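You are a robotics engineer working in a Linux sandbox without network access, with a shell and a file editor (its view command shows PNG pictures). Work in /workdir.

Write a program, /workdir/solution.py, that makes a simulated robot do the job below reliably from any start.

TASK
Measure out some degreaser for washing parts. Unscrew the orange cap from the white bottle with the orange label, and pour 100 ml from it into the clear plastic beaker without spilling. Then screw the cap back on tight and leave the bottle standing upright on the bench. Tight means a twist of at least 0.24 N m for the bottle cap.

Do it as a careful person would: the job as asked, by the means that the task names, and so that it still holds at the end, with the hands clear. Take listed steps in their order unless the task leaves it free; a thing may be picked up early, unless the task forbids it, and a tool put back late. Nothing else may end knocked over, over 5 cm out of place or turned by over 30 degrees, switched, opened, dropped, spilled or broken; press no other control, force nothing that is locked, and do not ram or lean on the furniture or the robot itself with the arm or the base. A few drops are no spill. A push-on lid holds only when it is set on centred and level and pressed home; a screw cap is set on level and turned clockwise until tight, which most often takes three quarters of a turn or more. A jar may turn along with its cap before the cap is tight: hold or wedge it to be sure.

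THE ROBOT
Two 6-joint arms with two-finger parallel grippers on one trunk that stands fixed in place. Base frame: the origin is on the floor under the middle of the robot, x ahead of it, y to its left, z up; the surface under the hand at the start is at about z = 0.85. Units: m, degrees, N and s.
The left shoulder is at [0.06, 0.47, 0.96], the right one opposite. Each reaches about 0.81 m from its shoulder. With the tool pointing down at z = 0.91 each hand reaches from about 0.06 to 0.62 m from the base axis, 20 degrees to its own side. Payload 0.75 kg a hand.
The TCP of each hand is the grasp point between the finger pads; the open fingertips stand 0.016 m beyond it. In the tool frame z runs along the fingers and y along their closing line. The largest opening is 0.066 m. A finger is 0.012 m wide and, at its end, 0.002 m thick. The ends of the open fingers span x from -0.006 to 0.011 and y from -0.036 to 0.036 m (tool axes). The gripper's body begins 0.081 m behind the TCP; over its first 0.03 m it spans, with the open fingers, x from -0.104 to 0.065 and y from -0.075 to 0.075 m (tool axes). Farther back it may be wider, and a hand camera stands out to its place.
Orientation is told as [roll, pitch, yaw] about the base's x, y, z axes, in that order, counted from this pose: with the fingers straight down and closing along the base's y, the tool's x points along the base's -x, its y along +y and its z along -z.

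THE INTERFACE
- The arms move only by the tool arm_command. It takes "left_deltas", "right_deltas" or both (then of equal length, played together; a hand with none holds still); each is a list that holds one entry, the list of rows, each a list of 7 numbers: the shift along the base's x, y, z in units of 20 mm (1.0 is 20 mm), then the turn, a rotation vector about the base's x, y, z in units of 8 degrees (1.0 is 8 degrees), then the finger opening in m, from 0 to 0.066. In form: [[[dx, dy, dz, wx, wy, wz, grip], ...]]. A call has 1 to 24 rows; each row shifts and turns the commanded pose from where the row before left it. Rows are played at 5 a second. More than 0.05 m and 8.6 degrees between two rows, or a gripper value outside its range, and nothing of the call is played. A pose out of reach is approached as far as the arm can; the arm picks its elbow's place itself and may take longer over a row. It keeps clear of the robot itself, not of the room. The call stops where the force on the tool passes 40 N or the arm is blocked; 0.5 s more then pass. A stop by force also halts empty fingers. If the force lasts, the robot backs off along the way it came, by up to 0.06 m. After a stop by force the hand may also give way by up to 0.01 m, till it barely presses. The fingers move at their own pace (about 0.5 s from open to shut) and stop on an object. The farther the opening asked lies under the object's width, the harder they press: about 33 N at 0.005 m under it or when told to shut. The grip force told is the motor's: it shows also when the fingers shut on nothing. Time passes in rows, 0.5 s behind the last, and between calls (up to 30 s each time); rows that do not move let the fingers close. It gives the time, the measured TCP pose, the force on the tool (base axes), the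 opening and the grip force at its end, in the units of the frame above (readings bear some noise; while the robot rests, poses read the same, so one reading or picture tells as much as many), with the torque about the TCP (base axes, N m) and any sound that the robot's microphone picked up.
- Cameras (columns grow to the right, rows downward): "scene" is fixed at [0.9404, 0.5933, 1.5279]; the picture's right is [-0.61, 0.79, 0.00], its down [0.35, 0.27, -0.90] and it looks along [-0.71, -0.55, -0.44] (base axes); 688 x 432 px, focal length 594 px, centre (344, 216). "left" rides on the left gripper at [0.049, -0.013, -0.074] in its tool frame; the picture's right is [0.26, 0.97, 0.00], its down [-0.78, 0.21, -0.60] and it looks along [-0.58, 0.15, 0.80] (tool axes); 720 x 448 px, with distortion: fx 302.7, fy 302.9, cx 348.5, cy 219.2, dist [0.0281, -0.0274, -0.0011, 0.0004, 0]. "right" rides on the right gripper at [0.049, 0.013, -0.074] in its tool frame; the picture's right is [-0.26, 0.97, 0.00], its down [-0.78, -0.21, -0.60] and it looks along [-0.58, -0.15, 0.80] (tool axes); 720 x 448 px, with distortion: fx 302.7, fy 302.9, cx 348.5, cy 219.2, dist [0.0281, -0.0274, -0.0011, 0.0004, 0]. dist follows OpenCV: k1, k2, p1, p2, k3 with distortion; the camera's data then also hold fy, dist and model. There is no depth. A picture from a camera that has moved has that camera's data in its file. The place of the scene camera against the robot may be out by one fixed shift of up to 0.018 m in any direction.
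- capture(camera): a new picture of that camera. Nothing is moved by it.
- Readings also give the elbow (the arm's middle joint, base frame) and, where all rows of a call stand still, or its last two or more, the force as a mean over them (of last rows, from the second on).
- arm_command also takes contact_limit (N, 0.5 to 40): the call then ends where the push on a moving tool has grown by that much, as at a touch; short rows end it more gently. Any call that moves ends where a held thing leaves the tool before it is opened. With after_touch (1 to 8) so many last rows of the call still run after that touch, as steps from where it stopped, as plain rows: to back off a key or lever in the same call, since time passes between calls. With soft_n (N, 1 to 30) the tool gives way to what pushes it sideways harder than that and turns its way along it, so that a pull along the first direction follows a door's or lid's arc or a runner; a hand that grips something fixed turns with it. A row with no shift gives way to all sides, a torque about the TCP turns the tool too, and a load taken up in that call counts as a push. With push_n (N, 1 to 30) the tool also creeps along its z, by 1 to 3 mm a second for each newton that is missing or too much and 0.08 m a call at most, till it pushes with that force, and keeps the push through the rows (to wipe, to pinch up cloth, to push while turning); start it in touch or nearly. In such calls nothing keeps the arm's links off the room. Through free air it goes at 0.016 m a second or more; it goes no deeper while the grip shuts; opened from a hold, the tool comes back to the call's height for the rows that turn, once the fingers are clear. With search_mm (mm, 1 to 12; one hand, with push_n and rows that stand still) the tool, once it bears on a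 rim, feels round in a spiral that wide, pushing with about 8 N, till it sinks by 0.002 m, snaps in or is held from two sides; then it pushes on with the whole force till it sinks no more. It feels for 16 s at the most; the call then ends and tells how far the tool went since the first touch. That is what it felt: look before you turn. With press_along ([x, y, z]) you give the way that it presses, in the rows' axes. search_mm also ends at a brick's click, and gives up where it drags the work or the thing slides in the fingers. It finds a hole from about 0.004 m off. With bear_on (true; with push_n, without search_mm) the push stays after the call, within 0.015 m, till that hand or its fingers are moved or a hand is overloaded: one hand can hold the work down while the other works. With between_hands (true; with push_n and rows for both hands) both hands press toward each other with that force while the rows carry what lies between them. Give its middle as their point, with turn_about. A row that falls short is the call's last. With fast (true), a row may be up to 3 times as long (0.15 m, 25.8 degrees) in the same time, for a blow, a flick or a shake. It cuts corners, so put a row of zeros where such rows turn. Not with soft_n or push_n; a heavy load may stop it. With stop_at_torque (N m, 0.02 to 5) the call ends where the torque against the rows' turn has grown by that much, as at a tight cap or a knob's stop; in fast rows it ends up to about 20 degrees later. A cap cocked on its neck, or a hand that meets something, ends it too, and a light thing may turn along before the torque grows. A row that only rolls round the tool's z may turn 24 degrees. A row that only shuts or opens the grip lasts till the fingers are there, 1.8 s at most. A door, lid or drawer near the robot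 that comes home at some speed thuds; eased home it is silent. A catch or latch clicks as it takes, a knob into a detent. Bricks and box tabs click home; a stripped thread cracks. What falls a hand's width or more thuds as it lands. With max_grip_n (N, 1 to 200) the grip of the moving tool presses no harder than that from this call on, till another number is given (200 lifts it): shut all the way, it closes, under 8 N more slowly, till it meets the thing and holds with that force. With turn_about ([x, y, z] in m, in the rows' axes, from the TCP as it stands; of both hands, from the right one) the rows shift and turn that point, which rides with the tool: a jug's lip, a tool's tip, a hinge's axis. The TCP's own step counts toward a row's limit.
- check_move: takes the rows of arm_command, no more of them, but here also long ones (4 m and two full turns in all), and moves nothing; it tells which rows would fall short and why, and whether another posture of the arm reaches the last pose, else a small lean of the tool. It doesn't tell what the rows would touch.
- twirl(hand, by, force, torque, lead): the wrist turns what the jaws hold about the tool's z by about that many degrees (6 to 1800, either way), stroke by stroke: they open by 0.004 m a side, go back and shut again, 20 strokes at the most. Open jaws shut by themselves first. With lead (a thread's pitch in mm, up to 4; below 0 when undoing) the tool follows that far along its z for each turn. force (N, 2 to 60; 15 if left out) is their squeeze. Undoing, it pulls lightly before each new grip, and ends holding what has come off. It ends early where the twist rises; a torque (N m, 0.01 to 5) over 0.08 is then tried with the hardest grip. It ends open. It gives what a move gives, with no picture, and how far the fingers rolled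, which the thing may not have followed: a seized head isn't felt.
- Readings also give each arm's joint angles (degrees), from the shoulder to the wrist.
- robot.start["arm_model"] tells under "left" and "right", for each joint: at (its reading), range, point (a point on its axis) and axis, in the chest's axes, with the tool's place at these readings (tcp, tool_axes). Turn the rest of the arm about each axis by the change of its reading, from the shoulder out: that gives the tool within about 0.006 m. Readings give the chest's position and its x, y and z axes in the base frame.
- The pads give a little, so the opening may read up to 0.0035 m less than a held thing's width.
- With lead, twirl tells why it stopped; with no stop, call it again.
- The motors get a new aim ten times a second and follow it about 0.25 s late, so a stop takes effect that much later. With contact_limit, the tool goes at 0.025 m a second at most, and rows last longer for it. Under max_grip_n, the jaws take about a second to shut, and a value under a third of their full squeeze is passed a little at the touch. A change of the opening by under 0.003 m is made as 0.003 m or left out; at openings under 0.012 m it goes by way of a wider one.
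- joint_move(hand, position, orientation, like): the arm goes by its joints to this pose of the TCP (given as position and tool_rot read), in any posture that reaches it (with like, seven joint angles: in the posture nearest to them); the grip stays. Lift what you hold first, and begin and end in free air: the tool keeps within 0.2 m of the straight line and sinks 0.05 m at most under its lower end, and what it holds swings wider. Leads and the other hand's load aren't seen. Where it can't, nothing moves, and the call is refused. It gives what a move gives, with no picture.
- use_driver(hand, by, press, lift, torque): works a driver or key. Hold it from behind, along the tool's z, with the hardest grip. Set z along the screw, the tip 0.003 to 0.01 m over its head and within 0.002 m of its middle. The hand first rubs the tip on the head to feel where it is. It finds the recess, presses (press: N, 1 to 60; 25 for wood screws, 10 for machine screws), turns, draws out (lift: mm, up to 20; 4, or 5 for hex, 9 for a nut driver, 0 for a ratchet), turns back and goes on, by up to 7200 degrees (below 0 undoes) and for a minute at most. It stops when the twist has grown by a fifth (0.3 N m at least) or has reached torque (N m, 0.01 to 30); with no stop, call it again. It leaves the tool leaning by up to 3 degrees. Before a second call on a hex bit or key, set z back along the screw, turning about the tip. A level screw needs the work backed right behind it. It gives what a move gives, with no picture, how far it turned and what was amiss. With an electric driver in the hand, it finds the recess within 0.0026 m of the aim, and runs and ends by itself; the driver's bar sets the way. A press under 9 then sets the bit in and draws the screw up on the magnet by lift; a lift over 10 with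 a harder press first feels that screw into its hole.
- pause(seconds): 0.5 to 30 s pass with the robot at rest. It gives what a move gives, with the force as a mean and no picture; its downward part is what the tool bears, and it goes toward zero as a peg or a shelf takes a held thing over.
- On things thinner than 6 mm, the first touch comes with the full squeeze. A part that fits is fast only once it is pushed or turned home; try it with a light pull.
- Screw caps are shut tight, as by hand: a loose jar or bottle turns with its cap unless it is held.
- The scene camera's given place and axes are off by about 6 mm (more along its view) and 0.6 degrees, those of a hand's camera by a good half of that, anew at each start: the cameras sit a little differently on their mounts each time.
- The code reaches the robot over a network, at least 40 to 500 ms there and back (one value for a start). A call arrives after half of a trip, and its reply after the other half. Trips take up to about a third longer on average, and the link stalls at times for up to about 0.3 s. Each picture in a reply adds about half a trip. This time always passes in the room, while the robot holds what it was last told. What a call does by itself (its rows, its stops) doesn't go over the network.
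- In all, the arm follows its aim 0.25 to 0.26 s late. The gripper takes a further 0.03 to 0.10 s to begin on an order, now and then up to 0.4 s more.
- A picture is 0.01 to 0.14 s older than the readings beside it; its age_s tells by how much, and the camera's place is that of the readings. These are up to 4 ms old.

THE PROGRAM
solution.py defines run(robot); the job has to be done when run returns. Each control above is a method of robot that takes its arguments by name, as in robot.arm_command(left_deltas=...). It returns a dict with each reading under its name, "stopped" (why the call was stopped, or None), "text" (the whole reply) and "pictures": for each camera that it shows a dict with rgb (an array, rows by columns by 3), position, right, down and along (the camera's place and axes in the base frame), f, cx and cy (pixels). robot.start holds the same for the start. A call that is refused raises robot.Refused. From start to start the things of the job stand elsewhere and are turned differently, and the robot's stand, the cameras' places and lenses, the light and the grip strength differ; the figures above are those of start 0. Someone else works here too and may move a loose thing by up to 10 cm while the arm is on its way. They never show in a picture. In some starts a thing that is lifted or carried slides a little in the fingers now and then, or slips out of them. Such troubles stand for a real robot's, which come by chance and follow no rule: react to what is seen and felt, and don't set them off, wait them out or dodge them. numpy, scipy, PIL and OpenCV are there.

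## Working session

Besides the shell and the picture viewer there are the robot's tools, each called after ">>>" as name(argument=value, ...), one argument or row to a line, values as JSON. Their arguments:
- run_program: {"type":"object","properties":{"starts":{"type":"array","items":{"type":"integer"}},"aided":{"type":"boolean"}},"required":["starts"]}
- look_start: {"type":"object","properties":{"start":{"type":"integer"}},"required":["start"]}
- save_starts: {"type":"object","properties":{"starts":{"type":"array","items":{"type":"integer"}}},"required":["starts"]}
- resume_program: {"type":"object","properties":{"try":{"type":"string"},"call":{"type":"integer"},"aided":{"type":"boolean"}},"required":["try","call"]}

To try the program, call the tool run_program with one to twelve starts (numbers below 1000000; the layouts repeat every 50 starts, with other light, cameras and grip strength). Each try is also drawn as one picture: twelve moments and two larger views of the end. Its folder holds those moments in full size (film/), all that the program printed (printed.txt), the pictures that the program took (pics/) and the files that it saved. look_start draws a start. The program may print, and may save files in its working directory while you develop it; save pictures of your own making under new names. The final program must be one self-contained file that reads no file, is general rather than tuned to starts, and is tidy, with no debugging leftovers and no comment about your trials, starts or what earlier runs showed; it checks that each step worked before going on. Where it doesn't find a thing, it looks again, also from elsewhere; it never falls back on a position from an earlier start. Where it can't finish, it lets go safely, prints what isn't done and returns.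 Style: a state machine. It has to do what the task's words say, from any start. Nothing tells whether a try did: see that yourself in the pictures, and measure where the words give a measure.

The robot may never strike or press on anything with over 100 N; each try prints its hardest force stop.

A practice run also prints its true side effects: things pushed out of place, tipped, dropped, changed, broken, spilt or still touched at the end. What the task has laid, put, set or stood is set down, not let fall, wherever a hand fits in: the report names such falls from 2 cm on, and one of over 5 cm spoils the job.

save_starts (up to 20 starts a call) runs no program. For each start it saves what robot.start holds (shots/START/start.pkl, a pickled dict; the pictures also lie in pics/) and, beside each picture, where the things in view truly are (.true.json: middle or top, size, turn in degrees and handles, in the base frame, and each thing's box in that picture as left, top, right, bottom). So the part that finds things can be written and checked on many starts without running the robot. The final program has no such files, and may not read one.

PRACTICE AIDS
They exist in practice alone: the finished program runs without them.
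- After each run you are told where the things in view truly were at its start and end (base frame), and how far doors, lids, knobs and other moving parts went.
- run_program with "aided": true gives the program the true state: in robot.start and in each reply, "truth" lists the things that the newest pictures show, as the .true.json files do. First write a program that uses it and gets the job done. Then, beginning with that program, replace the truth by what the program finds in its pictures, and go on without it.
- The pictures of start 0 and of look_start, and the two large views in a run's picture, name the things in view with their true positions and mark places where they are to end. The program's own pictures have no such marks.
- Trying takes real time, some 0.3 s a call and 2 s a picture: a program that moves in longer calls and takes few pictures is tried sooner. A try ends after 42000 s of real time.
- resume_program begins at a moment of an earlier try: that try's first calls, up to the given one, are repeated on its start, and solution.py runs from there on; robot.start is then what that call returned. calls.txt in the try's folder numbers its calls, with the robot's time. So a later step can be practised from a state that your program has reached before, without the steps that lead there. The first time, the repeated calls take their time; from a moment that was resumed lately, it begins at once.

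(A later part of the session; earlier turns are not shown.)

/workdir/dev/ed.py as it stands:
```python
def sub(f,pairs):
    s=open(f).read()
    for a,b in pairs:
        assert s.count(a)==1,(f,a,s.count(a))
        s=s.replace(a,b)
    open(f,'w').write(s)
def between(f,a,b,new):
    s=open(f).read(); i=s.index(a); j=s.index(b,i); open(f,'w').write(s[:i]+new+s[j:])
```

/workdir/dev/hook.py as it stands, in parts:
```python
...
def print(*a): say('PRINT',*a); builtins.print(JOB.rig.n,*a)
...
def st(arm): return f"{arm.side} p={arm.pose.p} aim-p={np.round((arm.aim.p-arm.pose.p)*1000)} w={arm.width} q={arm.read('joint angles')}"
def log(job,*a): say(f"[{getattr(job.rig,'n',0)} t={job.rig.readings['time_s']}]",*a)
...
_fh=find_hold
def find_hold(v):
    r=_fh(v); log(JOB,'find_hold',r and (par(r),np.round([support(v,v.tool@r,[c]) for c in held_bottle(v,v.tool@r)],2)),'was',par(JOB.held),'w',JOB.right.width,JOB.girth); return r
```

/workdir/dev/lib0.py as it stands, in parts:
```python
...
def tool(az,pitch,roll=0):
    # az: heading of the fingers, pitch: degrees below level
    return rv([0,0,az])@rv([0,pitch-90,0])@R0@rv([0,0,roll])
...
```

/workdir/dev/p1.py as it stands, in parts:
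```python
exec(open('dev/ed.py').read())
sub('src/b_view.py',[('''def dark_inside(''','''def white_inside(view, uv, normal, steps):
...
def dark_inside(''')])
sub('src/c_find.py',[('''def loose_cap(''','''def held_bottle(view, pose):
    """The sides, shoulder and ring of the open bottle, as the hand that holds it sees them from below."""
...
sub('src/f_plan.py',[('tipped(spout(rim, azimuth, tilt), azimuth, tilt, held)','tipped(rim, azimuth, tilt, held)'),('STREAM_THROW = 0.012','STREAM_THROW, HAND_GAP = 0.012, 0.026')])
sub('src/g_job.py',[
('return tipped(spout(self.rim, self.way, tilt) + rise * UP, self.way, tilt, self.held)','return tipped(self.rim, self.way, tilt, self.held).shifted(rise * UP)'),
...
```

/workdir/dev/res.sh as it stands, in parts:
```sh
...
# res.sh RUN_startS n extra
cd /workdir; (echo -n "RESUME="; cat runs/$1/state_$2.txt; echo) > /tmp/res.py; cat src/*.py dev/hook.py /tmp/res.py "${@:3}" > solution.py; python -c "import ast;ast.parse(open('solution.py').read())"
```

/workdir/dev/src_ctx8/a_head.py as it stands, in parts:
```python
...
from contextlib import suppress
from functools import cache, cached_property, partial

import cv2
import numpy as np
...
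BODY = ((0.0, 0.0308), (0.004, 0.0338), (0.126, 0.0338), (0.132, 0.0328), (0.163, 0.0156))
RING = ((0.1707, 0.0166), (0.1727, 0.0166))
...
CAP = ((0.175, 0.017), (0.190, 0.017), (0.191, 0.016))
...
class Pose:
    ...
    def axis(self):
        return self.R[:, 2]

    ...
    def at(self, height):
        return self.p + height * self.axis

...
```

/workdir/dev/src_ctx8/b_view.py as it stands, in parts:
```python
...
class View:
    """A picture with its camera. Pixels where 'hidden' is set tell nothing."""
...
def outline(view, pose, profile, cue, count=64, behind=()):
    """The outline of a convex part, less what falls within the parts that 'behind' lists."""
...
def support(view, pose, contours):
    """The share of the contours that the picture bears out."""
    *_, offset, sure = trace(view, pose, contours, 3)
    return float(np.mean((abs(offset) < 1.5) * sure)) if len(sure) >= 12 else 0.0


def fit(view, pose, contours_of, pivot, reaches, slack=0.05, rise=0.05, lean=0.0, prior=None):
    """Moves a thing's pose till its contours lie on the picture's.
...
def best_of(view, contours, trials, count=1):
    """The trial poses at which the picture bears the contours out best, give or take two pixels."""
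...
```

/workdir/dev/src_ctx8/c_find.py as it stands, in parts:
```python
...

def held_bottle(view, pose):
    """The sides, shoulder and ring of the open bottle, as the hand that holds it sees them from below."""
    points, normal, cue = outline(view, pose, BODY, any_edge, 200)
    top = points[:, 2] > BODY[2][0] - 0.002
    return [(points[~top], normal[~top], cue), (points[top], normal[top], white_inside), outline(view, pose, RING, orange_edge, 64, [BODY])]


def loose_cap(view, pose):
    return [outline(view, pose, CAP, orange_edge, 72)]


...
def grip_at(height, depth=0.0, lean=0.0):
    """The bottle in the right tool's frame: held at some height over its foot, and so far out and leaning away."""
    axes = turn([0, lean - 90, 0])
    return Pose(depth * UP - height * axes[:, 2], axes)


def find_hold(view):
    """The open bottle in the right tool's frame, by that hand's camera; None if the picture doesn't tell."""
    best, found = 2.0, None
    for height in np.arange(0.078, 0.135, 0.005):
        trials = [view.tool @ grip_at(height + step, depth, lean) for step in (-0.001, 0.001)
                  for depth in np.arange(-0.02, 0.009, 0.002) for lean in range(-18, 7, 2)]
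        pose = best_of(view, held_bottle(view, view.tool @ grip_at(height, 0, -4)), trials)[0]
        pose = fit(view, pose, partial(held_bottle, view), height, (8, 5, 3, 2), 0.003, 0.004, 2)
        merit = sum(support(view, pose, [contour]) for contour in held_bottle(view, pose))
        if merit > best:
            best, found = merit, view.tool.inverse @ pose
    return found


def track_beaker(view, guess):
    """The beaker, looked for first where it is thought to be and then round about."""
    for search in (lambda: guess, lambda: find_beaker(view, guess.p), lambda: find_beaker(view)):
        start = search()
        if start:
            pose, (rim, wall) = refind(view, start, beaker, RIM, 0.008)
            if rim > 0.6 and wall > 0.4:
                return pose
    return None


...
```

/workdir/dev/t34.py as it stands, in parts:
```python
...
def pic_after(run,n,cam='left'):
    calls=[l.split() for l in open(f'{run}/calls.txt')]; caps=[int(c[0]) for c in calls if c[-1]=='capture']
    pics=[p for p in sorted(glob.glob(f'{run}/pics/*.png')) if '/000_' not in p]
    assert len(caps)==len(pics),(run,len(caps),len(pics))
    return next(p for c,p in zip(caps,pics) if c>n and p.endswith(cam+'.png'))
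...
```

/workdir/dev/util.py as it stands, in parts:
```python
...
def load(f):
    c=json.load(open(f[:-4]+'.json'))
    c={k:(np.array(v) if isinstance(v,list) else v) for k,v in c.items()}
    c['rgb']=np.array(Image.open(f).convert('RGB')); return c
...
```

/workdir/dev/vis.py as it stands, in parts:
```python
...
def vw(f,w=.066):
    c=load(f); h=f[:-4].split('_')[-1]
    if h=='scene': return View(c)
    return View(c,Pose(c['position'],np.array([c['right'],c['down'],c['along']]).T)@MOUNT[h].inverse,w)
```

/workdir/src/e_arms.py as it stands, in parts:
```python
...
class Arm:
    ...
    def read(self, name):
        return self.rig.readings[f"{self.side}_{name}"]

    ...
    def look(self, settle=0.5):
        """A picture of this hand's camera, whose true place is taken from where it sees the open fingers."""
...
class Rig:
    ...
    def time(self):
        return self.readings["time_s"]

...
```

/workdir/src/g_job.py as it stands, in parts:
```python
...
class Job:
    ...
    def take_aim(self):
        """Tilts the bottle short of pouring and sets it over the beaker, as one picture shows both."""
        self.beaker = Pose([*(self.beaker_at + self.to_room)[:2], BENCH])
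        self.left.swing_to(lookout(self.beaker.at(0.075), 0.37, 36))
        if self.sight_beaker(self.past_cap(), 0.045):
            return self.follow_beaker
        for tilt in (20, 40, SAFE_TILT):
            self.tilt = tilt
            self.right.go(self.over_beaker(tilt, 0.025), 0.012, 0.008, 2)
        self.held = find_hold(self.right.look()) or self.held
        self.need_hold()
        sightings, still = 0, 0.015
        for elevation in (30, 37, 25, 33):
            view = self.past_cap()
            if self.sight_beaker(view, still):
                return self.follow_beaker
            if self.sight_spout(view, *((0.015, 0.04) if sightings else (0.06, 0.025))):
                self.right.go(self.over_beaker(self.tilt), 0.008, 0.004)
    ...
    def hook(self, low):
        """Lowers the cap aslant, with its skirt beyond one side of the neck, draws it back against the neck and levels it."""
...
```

View /tmp/a.png

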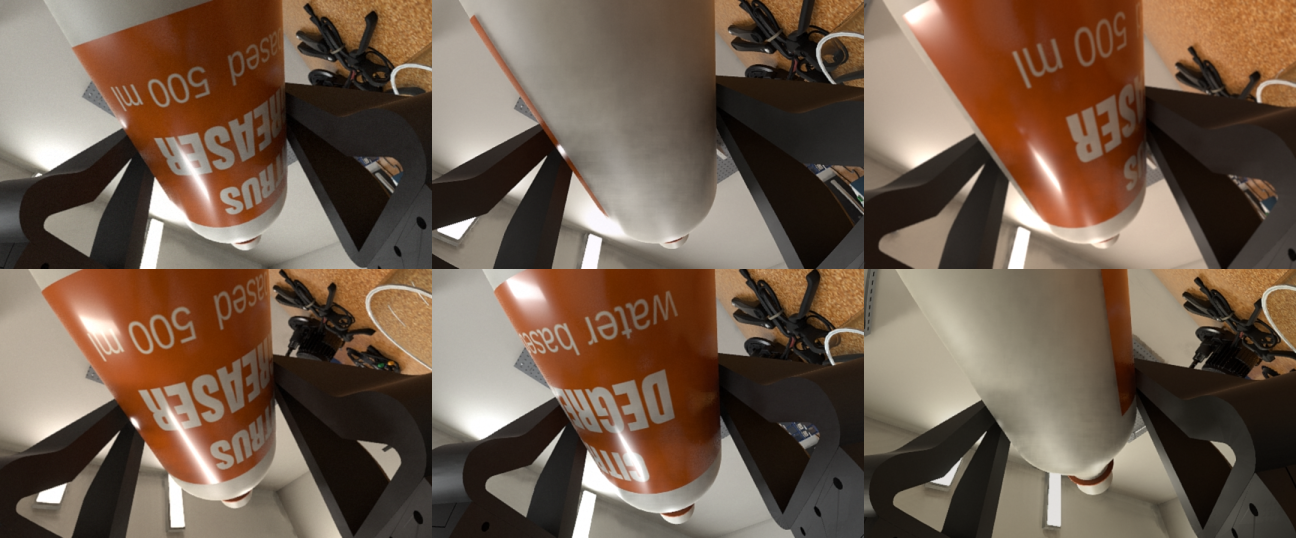

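```bash
cd /workdir; cat > /tmp/e.py <<'E'
exec(open('dev/ed.py').read())
between('src/c_find.py','def held_bottle(view, pose):','def loose_cap(','''def held_bottle(view, pose, capped):
    """The bottle's sides, shoulder and orange top, as the hand that holds it sees them from below."""
    points, normal, cue = outline(view, pose, BODY, any_edge, 200)
    top = points[:, 2] > BODY[2][0] - 0.002
    return [(points[~top], normal[~top], cue), (points[top], normal[top], white_inside),
            outline(view, pose, RING[:1] + CAP if capped else RING, orange_edge, 64, [BODY])]


''')
between('src/c_find.py','def find_hold(view):','def track_beaker(','''def find_hold(view, capped):
    """The bottle in the right tool's frame, by that hand's camera; None if the picture doesn't tell."""
    contours_of = partial(held_bottle, view, capped=capped)

    def merit(pose):
        return np.dot([support(view, pose, [contour]) for contour in contours_of(pose)], (1.0, 0.7, 0.5))

    rough = []
    for height, lean in product(np.arange(0.08, 0.135, 0.01), range(-30, 31, 12)):
        steps = product(np.arange(-0.004, 0.005, 0.002), np.arange(-0.02, 0.011, 0.002), range(-5, 6, 2))
        trials = [view.tool @ grip_at(height + up, depth, lean + more) for up, depth, more in steps]
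        rough += best_of(view, contours_of(view.tool @ grip_at(height, 0, lean)), trials)
    fits = [fit(view, pose, contours_of, 0.1, (8, 5, 3, 2), 0.003, 0.004, 2) for pose in sorted(rough, key=merit)[-12:]]
    pose = max(fits, key=merit)
    return view.tool.inverse @ pose if merit(pose) > 1.1 else None


''')
sub('src/a_head.py',[('from functools import cache, cached_property, partial\n','from functools import cache, cached_property, partial\nfrom itertools import product\n')])
sub('src/g_job.py',[('find_hold(self.right.look())','find_hold(self.right.look(), False)')])
sub('dev/hook.py',[('def find_hold(v):\n    r=_fh(v);','def find_hold(v,capped):\n    r=_fh(v,capped);'),('held_bottle(v,v.tool@r)','held_bottle(v,v.tool@r,capped)')])
E
python /tmp/e.py; cat > dev/t35.py <<'E'
exec(open('dev/t34.py').read().split('def one')[0])
def par(h):
    t=-h.p@h.axis; return f'h={t*1000:.1f} at={np.round(h.at(t)*1000,1)} lean={np.degrees(np.arcsin(h.axis[2])):.1f} side={np.degrees(h.axis[1]):.1f}'
def one(run):
    m=re.search(r'\[(\d+) t=\S+ find_hold(.*)',open(run+'/log.txt').read()); n=int(m[1])
    p=pic_after(run,n-1,'right'); st=eval(open(glob.glob(run+'/state_*')[0]).read()); st=eval(open(sorted(glob.glob(run+'/state_*'),key=lambda s:int(s.split('_')[-1][:-4]))[-1]).read())
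    v=vw(p,.063); c=load(p); v=View({**c,'position':c['position']+v.tool.R@st['right']['camera_error']},v.tool,.063)
    t=time.time(); r=find_hold(v,False)
    return f"{run} {time.time()-t:.1f}s {r and (par(r),np.round([support(v,v.tool@r,[c]) for c in held_bottle(v,v.tool@r,False)],2))}\n      old {m[2][:110]}"
if __name__=='__main__':
    with Pool(4) as P:
        for r in P.map(one,sorted(glob.glob('runs/049_*'))): print(r)
E
python dev/t35.py
```

```text
runs/049_start0 12.8s ('h=89.4 at=[-0.  -0.8  0.4] lean=1.2 side=-0.1', array([0.83, 0.55, 0.98]))
      old  ('h=88.1 at=[ 0.  -0.2  1.2] lean=1.2 side=-0.3', array([0.82, 0.54, 0.98])) was h=89.5 at=[0. 0. 0.] lean=0.
runs/049_start2 12.8s ('h=89.6 at=[ 0.3  0.2 -5.1] lean=-3.8 side=-0.1', array([0.83, 0.74, 1.  ]))
      old  ('h=89.6 at=[ 0.4 -0.3 -6.3] lean=-3.9 side=-0.1', array([0.84, 0.74, 1.  ])) was h=87.5 at=[0. 0. 0.] lean=0
runs/049_start27 12.9s ('h=83.9 at=[ 0.1 -0.6 -2.6] lean=-1.5 side=0.2', array([0.83, 0.7 , 0.  ]))
      old  None was h=83.8 at=[0. 0. 0.] lean=0.0 side=-0.0 w 0.0616 0.0621
runs/049_start28 11.7s ('h=90.5 at=[0.  0.7 3.6] lean=0.6 side=-0.5', array([0.93, 0.86, 0.95]))
      old  ('h=90.4 at=[0.  0.2 3.8] lean=0.7 side=-0.5', array([0.84, 0.91, 0.98])) was h=91.8 at=[0. 0. 0.] lean=0.0 s
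runs/049_start54 13.1s ('h=89.9 at=[-0.1  1.8  0.2] lean=1.2 side=-0.1', array([0.67, 0.75, 0.99]))
      old  ('h=92.0 at=[-0.   1.2 -0.1] lean=0.8 side=-0.1', array([0.89, 0.7 , 0.92])) was h=92.9 at=[0. 0. 0.] lean=0.
runs/049_start55 12.7s ('h=82.8 at=[-0.1 -1.2  6.7] lean=-0.6 side=-0.2', array([0.84, 0.76, 1.  ]))
      old  ('h=81.5 at=[-0.1 -0.4  6.8] lean=-0.7 side=-0.2', array([0.88, 0.81, 1.  ])) was h=84.3 at=[0. 0. 0.] lean=0
runs/049_start57 12.3s ('h=80.3 at=[-0.1  0.8  2.5] lean=-0.4 side=-0.8', array([0.9 , 0.58, 0.  ]))
      old  None was h=84.9 at=[0. 0. 0.] lean=0.0 side=-0.0 w 0.0636 0.0636
runs/049_start58 11.9s ('h=88.6 at=[-0. -1.  1.] lean=-1.7 side=-1.2', array([0.7 , 0.67, 0.1 ]))
      old  None was h=89.4 at=[0. 0. 0.] lean=0.0 side=-0.0 w 0.0622 0.0622
runs/049_start6 12.7s ('h=116.3 at=[-0.  -0.5  0.7] lean=-1.0 side=-0.0', array([0.64, 0.61, 0.99]))
      old  ('h=115.0 at=[-0.   0.1  0.1] lean=-0.8 side=-0.1', array([0.7 , 0.66, 0.99])) was h=86.2 at=[0. 0. 0.] lean=
runs/049_start63 12.0s ('h=87.1 at=[-0.  -0.4  1.9] lean=-0.6 side=-0.0', array([0.77, 0.9 , 0.98]))
      old  ('h=86.3 at=[-0.  -0.2  1.2] lean=-0.5 side=-0.2', array([0.76, 0.9 , 0.98])) was h=87.7 at=[0. 0. 0.] lean=0
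runs/049_start65 12.2s ('h=86.2 at=[-0.   0.2  1.2] lean=0.9 side=-0.3', array([0.72, 0.5 , 0.98]))
      old  ('h=86.4 at=[0.  0.4 1.4] lean=0.6 side=-0.2', array([0.71, 0.58, 0.98])) was h=90.5 at=[0. 0. 0.] lean=0.0 s
runs/049_start72 11.8s ('h=86.6 at=[-0.1 -0.5  3. ] lean=-1.7 side=0.1', array([0.78, 0.84, 0.96]))
      old  ('h=86.0 at=[-0.1 -0.2  2. ] lean=-1.6 side=0.2', array([0.81, 0.84, 0.97])) was h=89.0 at=[0. 0. 0.] lean=0.
```

```bash
cd /workdir && ls && wc -l src/*.py && cat dev/mk.sh
```

```text
dev
pics
runs
shots
solution.py
src
start0
  115 src/a_head.py
  261 src/b_view.py
  248 src/c_find.py
   29 src/d_level.py
  228 src/e_arms.py
  141 src/f_plan.py
  782 src/g_job.py
 1804 total
#!/bin/bash
cat /workdir/src/*.py "$@" > /workdir/solution.py
```

```bash
cd /workdir && cat src/a_head.py && cat src/e_arms.py
```

```text
"""Pour 100 ml of degreaser from the capped bottle into the beaker, then close the bottle.

The right hand holds and tips the bottle. The left hand works the cap, and its camera
watches the level. The arms' readings are some degrees off, so every fine move is made
from what the camera of a hand sees. Lengths are in m, angles in degrees, volumes in ml.
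"""
import math
from collections import Counter
from contextlib import suppress
from functools import cache, cached_property, partial
from itertools import product

import cv2
import numpy as np
from scipy.ndimage import gaussian_filter1d
from scipy.optimize import least_squares
from scipy.spatial.transform import Rotation

UP = np.array([0.0, 0.0, 1.0])
BENCH, BENCH_FACE = 0.85, 0.03
DOSE = 100.0

# The things are solids of revolution: (height over the foot, radius).
BODY = ((0.0, 0.0308), (0.004, 0.0338), (0.126, 0.0338), (0.132, 0.0328), (0.163, 0.0156))
RING = ((0.1707, 0.0166), (0.1727, 0.0166))
NECK = ((0.1727, 0.014), (0.188, 0.014))
CAP = ((0.175, 0.017), (0.190, 0.017), (0.191, 0.016))
BODY_RADIUS, MOUTH, BORE, CAP_MIDDLE, CAP_TOP = 0.034, 0.188, 0.0128, 0.183, 0.191
BEAKER = ((0.004, 0.043), (0.090, 0.0435))
BEAKER_TOP = ((0.082, 0.046), (0.090, 0.046))
RIM, RIM_RADIUS = 0.089, 0.042


class Setback(Exception):
    """A step did not work."""


# ---------------------------------------------------------------- geometry

def norm(v):
    return float(np.linalg.norm(v))


def unit(v):
    return np.asarray(v, float) / norm(v)


def turn(vector):
    """Rotation matrix of a rotation vector."""
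    return Rotation.from_rotvec(np.asarray(vector, float), degrees=True).as_matrix()


def turn_of(matrix):
    return Rotation.from_matrix(matrix).as_rotvec(degrees=True)


def swing(a, b):
    """The least rotation that takes direction a to direction b."""
    axis = np.cross(a, b)
    return turn(axis / max(norm(axis), 1e-9) * angle(a, b))


def angle(a, b):
    return math.degrees(math.atan2(norm(np.cross(a, b)), float(np.dot(a, b))))


def heading(degrees):
    return np.array([math.cos(math.radians(degrees)), math.sin(math.radians(degrees)), 0.0])


def bearing(v):
    return math.degrees(math.atan2(v[1], v[0]))


def circle(height, radius, count=48):
    a = np.linspace(0, 2 * np.pi, count, endpoint=False)
    return np.c_[radius * np.cos(a), radius * np.sin(a), np.full(count, height)]


def finger(side, width):
    """The corners of a finger in the tool's frame."""
    sections = ((0.016, 0.006, 0.003), (-0.030, 0.016, 0.024), (-0.062, 0.024, 0.045))
    return np.array([(x, side * (width / 2 + y), z) for z, half, thick in sections for x in (-half, half) for y in (0, thick)])


class Pose:
    """A place p and axes R. For a thing, p is the middle of its foot and z its axis."""

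    def __init__(self, p, R=None):
        self.p = np.array(p, float)
        self.R = np.eye(3) if R is None else np.array(R, float)

    def __matmul__(self, other):
        return Pose(self.place(other.p), self.R @ other.R)

    @property
    def axis(self):
        return self.R[:, 2]

    @property
    def inverse(self):
        return Pose(-self.R.T @ self.p, self.R.T)

    def place(self, local):
        return np.asarray(local, float) @ self.R.T + self.p

    def at(self, height):
        return self.p + height * self.axis

    def shifted(self, by):
        return Pose(self.p + by, self.R)

    def turned(self, rotation, about=None):
        about = self.p if about is None else about
        return Pose(about + rotation @ (self.p - about), rotation @ self.R)


# ---------------------------------------------------------------- arms

SHOULDER = {"left": np.array([0.06, 0.47, 0.96]), "right": np.array([0.06, -0.47, 0.96])}
UPPER_ARM, FOREARM, HAND, ELBOW_SET = 0.3059, 0.300, 0.200, 11.31
JOINT_LIMITS = np.array([(-175, 175), (-104, 70), (-90, 90), (22, 178), (-175, 175), (-105, 126), (-175, 175)])
WRIST_BEND = {"left": 1, "right": -1}
DOWN = np.diag([-1.0, 1.0, -1.0])
OPEN = 0.066


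def pointing(azimuth, pitch, roll=0.0):
    """Tool axes with the fingers toward 'azimuth', 'pitch' below level, rolled about their own line."""
    return turn(azimuth * UP) @ turn([0, pitch - 90, 0]) @ DOWN @ turn(roll * UP)


def told(axes):
    """Tool axes as the robot tells them: roll, pitch and yaw."""
    m = axes @ DOWN
    yaw = bearing(m[:, 0])
    m = turn(-yaw * UP) @ m
    return [bearing([m[1, 1], -m[1, 2]]), bearing([m[0, 0], -m[2, 0]]), yaw]


def joints_for(side, pose):
    """The joint angles at a tool pose, in the posture that this arm works in; None if out of reach."""
    wrist = pose.at(-HAND) - SHOULDER[side]
    cosine = (wrist @ wrist - UPPER_ARM ** 2 - FOREARM ** 2) / (2 * UPPER_ARM * FOREARM)
    if abs(cosine) > 1:
        return None
    elbow = math.acos(cosine)
    upper = angle(wrist, UP) - math.degrees(math.atan2(FOREARM * math.sin(elbow), UPPER_ARM + FOREARM * cosine))
    forearm = turn(bearing(wrist) * UP) @ turn([0, upper + math.degrees(elbow), 0])
    hand = forearm.T @ pose.R
    twist, bend, roll = bearing(hand[:, 2]), angle(hand[:, 2], UP), bearing(hand[2] * [-1, 1, 0])
    if WRIST_BEND[side] < 0:
        twist, bend, roll = twist + 180, -bend, roll + 180
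    mirror = -WRIST_BEND[side]
    angles = [mirror * bearing(wrist), upper - ELBOW_SET, 0, math.degrees(elbow) + ELBOW_SET, mirror * twist, bend, mirror * roll]
    return (np.array(angles) + 180) % 360 - 180


def room(side, pose):
    """Degrees left at a tool pose to the nearest joint limit, or to a straight wrist, where the arm sticks."""
    angles = joints_for(side, pose)
    if angles is None:
        return -90.0
    return min((angles - JOINT_LIMITS[:, 0]).min(), (JOINT_LIMITS[:, 1] - angles).min(),
               abs(angles[5]) - 6, 110 - abs(angles[4]))


def between(a, b, count):
    """Poses along the straight way from a to b."""
    spin = turn_of(b.R @ a.R.T)
    return [Pose(a.p + t * (b.p - a.p), turn(t * spin) @ a.R) for t in np.linspace(0, 1, count)]


class Arm:
    """One arm. Its soft joints leave the tool off its aim, so goals are reached by the readings."""

    def __init__(self, rig, side):
        self.rig, self.side = rig, side
        self.aim = self.pose
        self.opening = OPEN if self.read("grip_force") < 5 else 0.0
        self.camera_error, self.camera_known = np.zeros(3), 0.5

    def read(self, name):
        return self.rig.readings[f"{self.side}_{name}"]

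    @property
    def pose(self):
        return Pose(self.read("position"), Rotation.from_euler("xyz", self.read("tool_rot"), degrees=True).as_matrix() @ DOWN)

    @property
    def width(self):
        return self.read("gripper_width")

    @property
    def wrist(self):
        return self.read("joint angles")[6]

    @property
    def twist(self):
        """The torque against a clockwise roll."""
        return -float(np.dot(self.read("ft_torque"), self.pose.axis))

    def holds(self, widths):
        return self.opening == 0 and widths[0] < self.width < widths[1]

    def look(self, settle=0.5):
        """A picture of this hand's camera, whose true place is taken from where it sees the open fingers."""
        if settle:
            self.rig.call("pause", seconds=settle)
        picture, tool = self.rig.picture(self.side), self.pose
        if self.camera_known < 0.85 and self.opening == OPEN and self.width > OPEN - 0.0005:
            error, known = camera_error(View(picture), tool)
            if known > self.camera_known:
                self.camera_error, self.camera_known = error, known
        return View({**picture, "position": picture["position"] + tool.R @ self.camera_error}, tool, self.width)

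    def follow(self, steps, **options):
        """Shifts and turns the aim by a (shift, spin) for each row. False if the arm was stopped or fell short."""
        rows = [[float(x) for x in (*np.divide(shift, 0.02), *np.divide(spin, 8), self.opening)] for shift, spin in steps]
        for done in range(0, len(rows), 24):
            reply = self.rig.call("arm_command", **{f"{self.side}_deltas": [rows[done:done + 24]]}, **options)
            if reply["stopped"] or "out of reach" in reply["text"] and np.any(steps):
                self.aim = self.pose
                return False
        for shift, spin in steps:
            self.aim = self.aim.turned(turn(spin)).shifted(shift)
        return True

    def play(self, shift, spin, count, **options):
        return self.follow([(np.divide(shift, count), np.divide(spin, count))] * count, **options)

    def nudge(self, shift, spin=(0.0, 0.0, 0.0), pace=0.01, **options):
        """Moves the aim by 'pace' a row at most."""
        count = math.ceil(max(norm(shift) / pace, norm(spin) / min(8.0, 400 * pace), 1))
        return self.play(shift, spin, count, **options)

    def go(self, goal, pace=0.02, within=0.004, tries=4):
        """Goes straight to a pose in free air, till the readings lie within so much of it. The aim leads only so far."""
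        for _ in range(tries):
            shift, spin = goal.p - self.pose.p, turn_of(goal.R @ self.pose.R.T)
            if norm(shift) < within and norm(spin) < 400 * within:
                break
            aim = np.clip(self.aim.p + shift, goal.p - [0.03, 0.03, 0.015], goal.p + [0.03, 0.03, 0.08])
            if not self.nudge(aim - self.aim.p, spin, pace):
                raise Setback(f"the {self.side} arm was stopped on its way")

    def rise(self, height):
        """Goes straight up. The aim has to lead by some centimetres before the shoulder's friction gives."""
        goal = self.pose.p[2] + height
        while self.pose.p[2] < goal - 0.003:
            lead = self.aim.p[2] - self.pose.p[2]
            if lead > 0.075 or not self.nudge(np.clip(goal - self.pose.p[2], 0.006, 0.02) * UP, pace=0.005):
                self.ease(min(self.aim.p[2] - self.pose.p[2], 0.04))
                raise Setback(f"the {self.side} hand does not rise")

    def settle(self, goal, within):
        """Goes to a pose till at least its height is right. The arm sticks and jumps, so that may take several goes."""
        for _ in range(10):
            self.go(goal, 0.004, 0.0, 1)
            if abs(goal.p[2] - self.pose.p[2]) < within:
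                break

    def ease(self, lead):
        """Sets the aim so far over the tool, so that it neither presses nor pulls much."""
        self.nudge((self.pose.p[2] + lead - self.aim.p[2]) * UP, pace=0.006)

    def land(self):
        """Lowers what the hand holds, without turning it, till the hand no longer follows its aim."""
        heights, axes = [self.pose.p[2]], self.pose.R
        while len(heights) < 30:
            self.nudge(-0.006 * UP, 0.6 * turn_of(axes @ self.pose.R.T), 0.003)
            heights.append(self.pose.p[2])
            lead = 0.012 if heights[0] - heights[-1] > 0.005 else -0.016
            if len(heights) > 2 and heights[-3] - heights[-1] < 0.003 and self.aim.p[2] < heights[-1] + lead:
                return
        raise Setback(f"the {self.side} hand does not feel the bench")

    def flex(self, shift):
        """The step that moves the tool sideways by the wrist alone, whose light joints follow finer than the arm's."""
        lever = HAND * self.aim.axis
        spin = np.degrees(np.cross(lever, shift)) / HAND ** 2
        return np.cross(np.radians(spin), lever), spin

    def steer(self, shift):
        """Moves the tool a little sideways, till the readings have gone that far or something holds it."""
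        goal, asked = self.pose.p + shift, np.zeros(3)
        for _ in range(6):
            step = self.flex(goal - self.pose.p)
            if norm(step[0]) < 0.0005 or norm(asked) > norm(shift) + 0.002:
                break
            self.follow([step])
            asked += step[0]

    def rub(self, shift, advance, count=18):
        """Moves sideways and along the tool's z, rolling to and fro so that what it holds slides rather than sticks."""
        step, spin = self.flex(shift / count)
        self.follow([(step + self.aim.axis * advance / count, spin + self.aim.axis * (8 if row % 6 < 3 else -8)) for row in range(count)])

    def roll(self, degrees, advance=0.0, rate=20.0, **options):
        """Turns the wrist alone about the tool's z and moves along it."""
        return self.play(advance * self.aim.axis, degrees * self.aim.axis, math.ceil(abs(degrees) / rate) or 1, **options)

    def swing_to(self, goal):
        """Goes by the joints, which also gets the wrist into its working posture. Where that is refused, it goes straight."""
        angles = joints_for(self.side, goal)
        if angles is None:
            raise Setback(f"the {self.side} arm does not reach that far")
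        try:
            self.rig.call("joint_move", hand=self.side, position=goal.p.tolist(), orientation=told(goal.R), like=angles.tolist())
            self.aim = goal
        except Setback:
            self.roll(WRIST_BEND[self.side] * (self.wrist - angles[6]))
            self.go(goal, 0.02, 0.015)

    def grip(self, opening):
        self.opening = opening
        self.play(np.zeros(3), np.zeros(3), 3)


class Rig:
    """The robot with its latest readings."""

    def __init__(self, robot):
        self.robot, self.readings = robot, dict(robot.start)
        self.left, self.right = Arm(self, "left"), Arm(self, "right")

    def call(self, name, **arguments):
        try:
            reply = getattr(self.robot, name)(**arguments)
        except self.robot.Refused as refusal:
            raise Setback(f"{name} was refused: {refusal}") from None
        self.readings.update(reply)
        return reply

    @property
    def time(self):
        return self.readings["time_s"]

    def picture(self, camera):
        return self.call("capture", camera=camera)["pictures"][camera]

    def scene(self):
        return View(self.picture("scene"))
```

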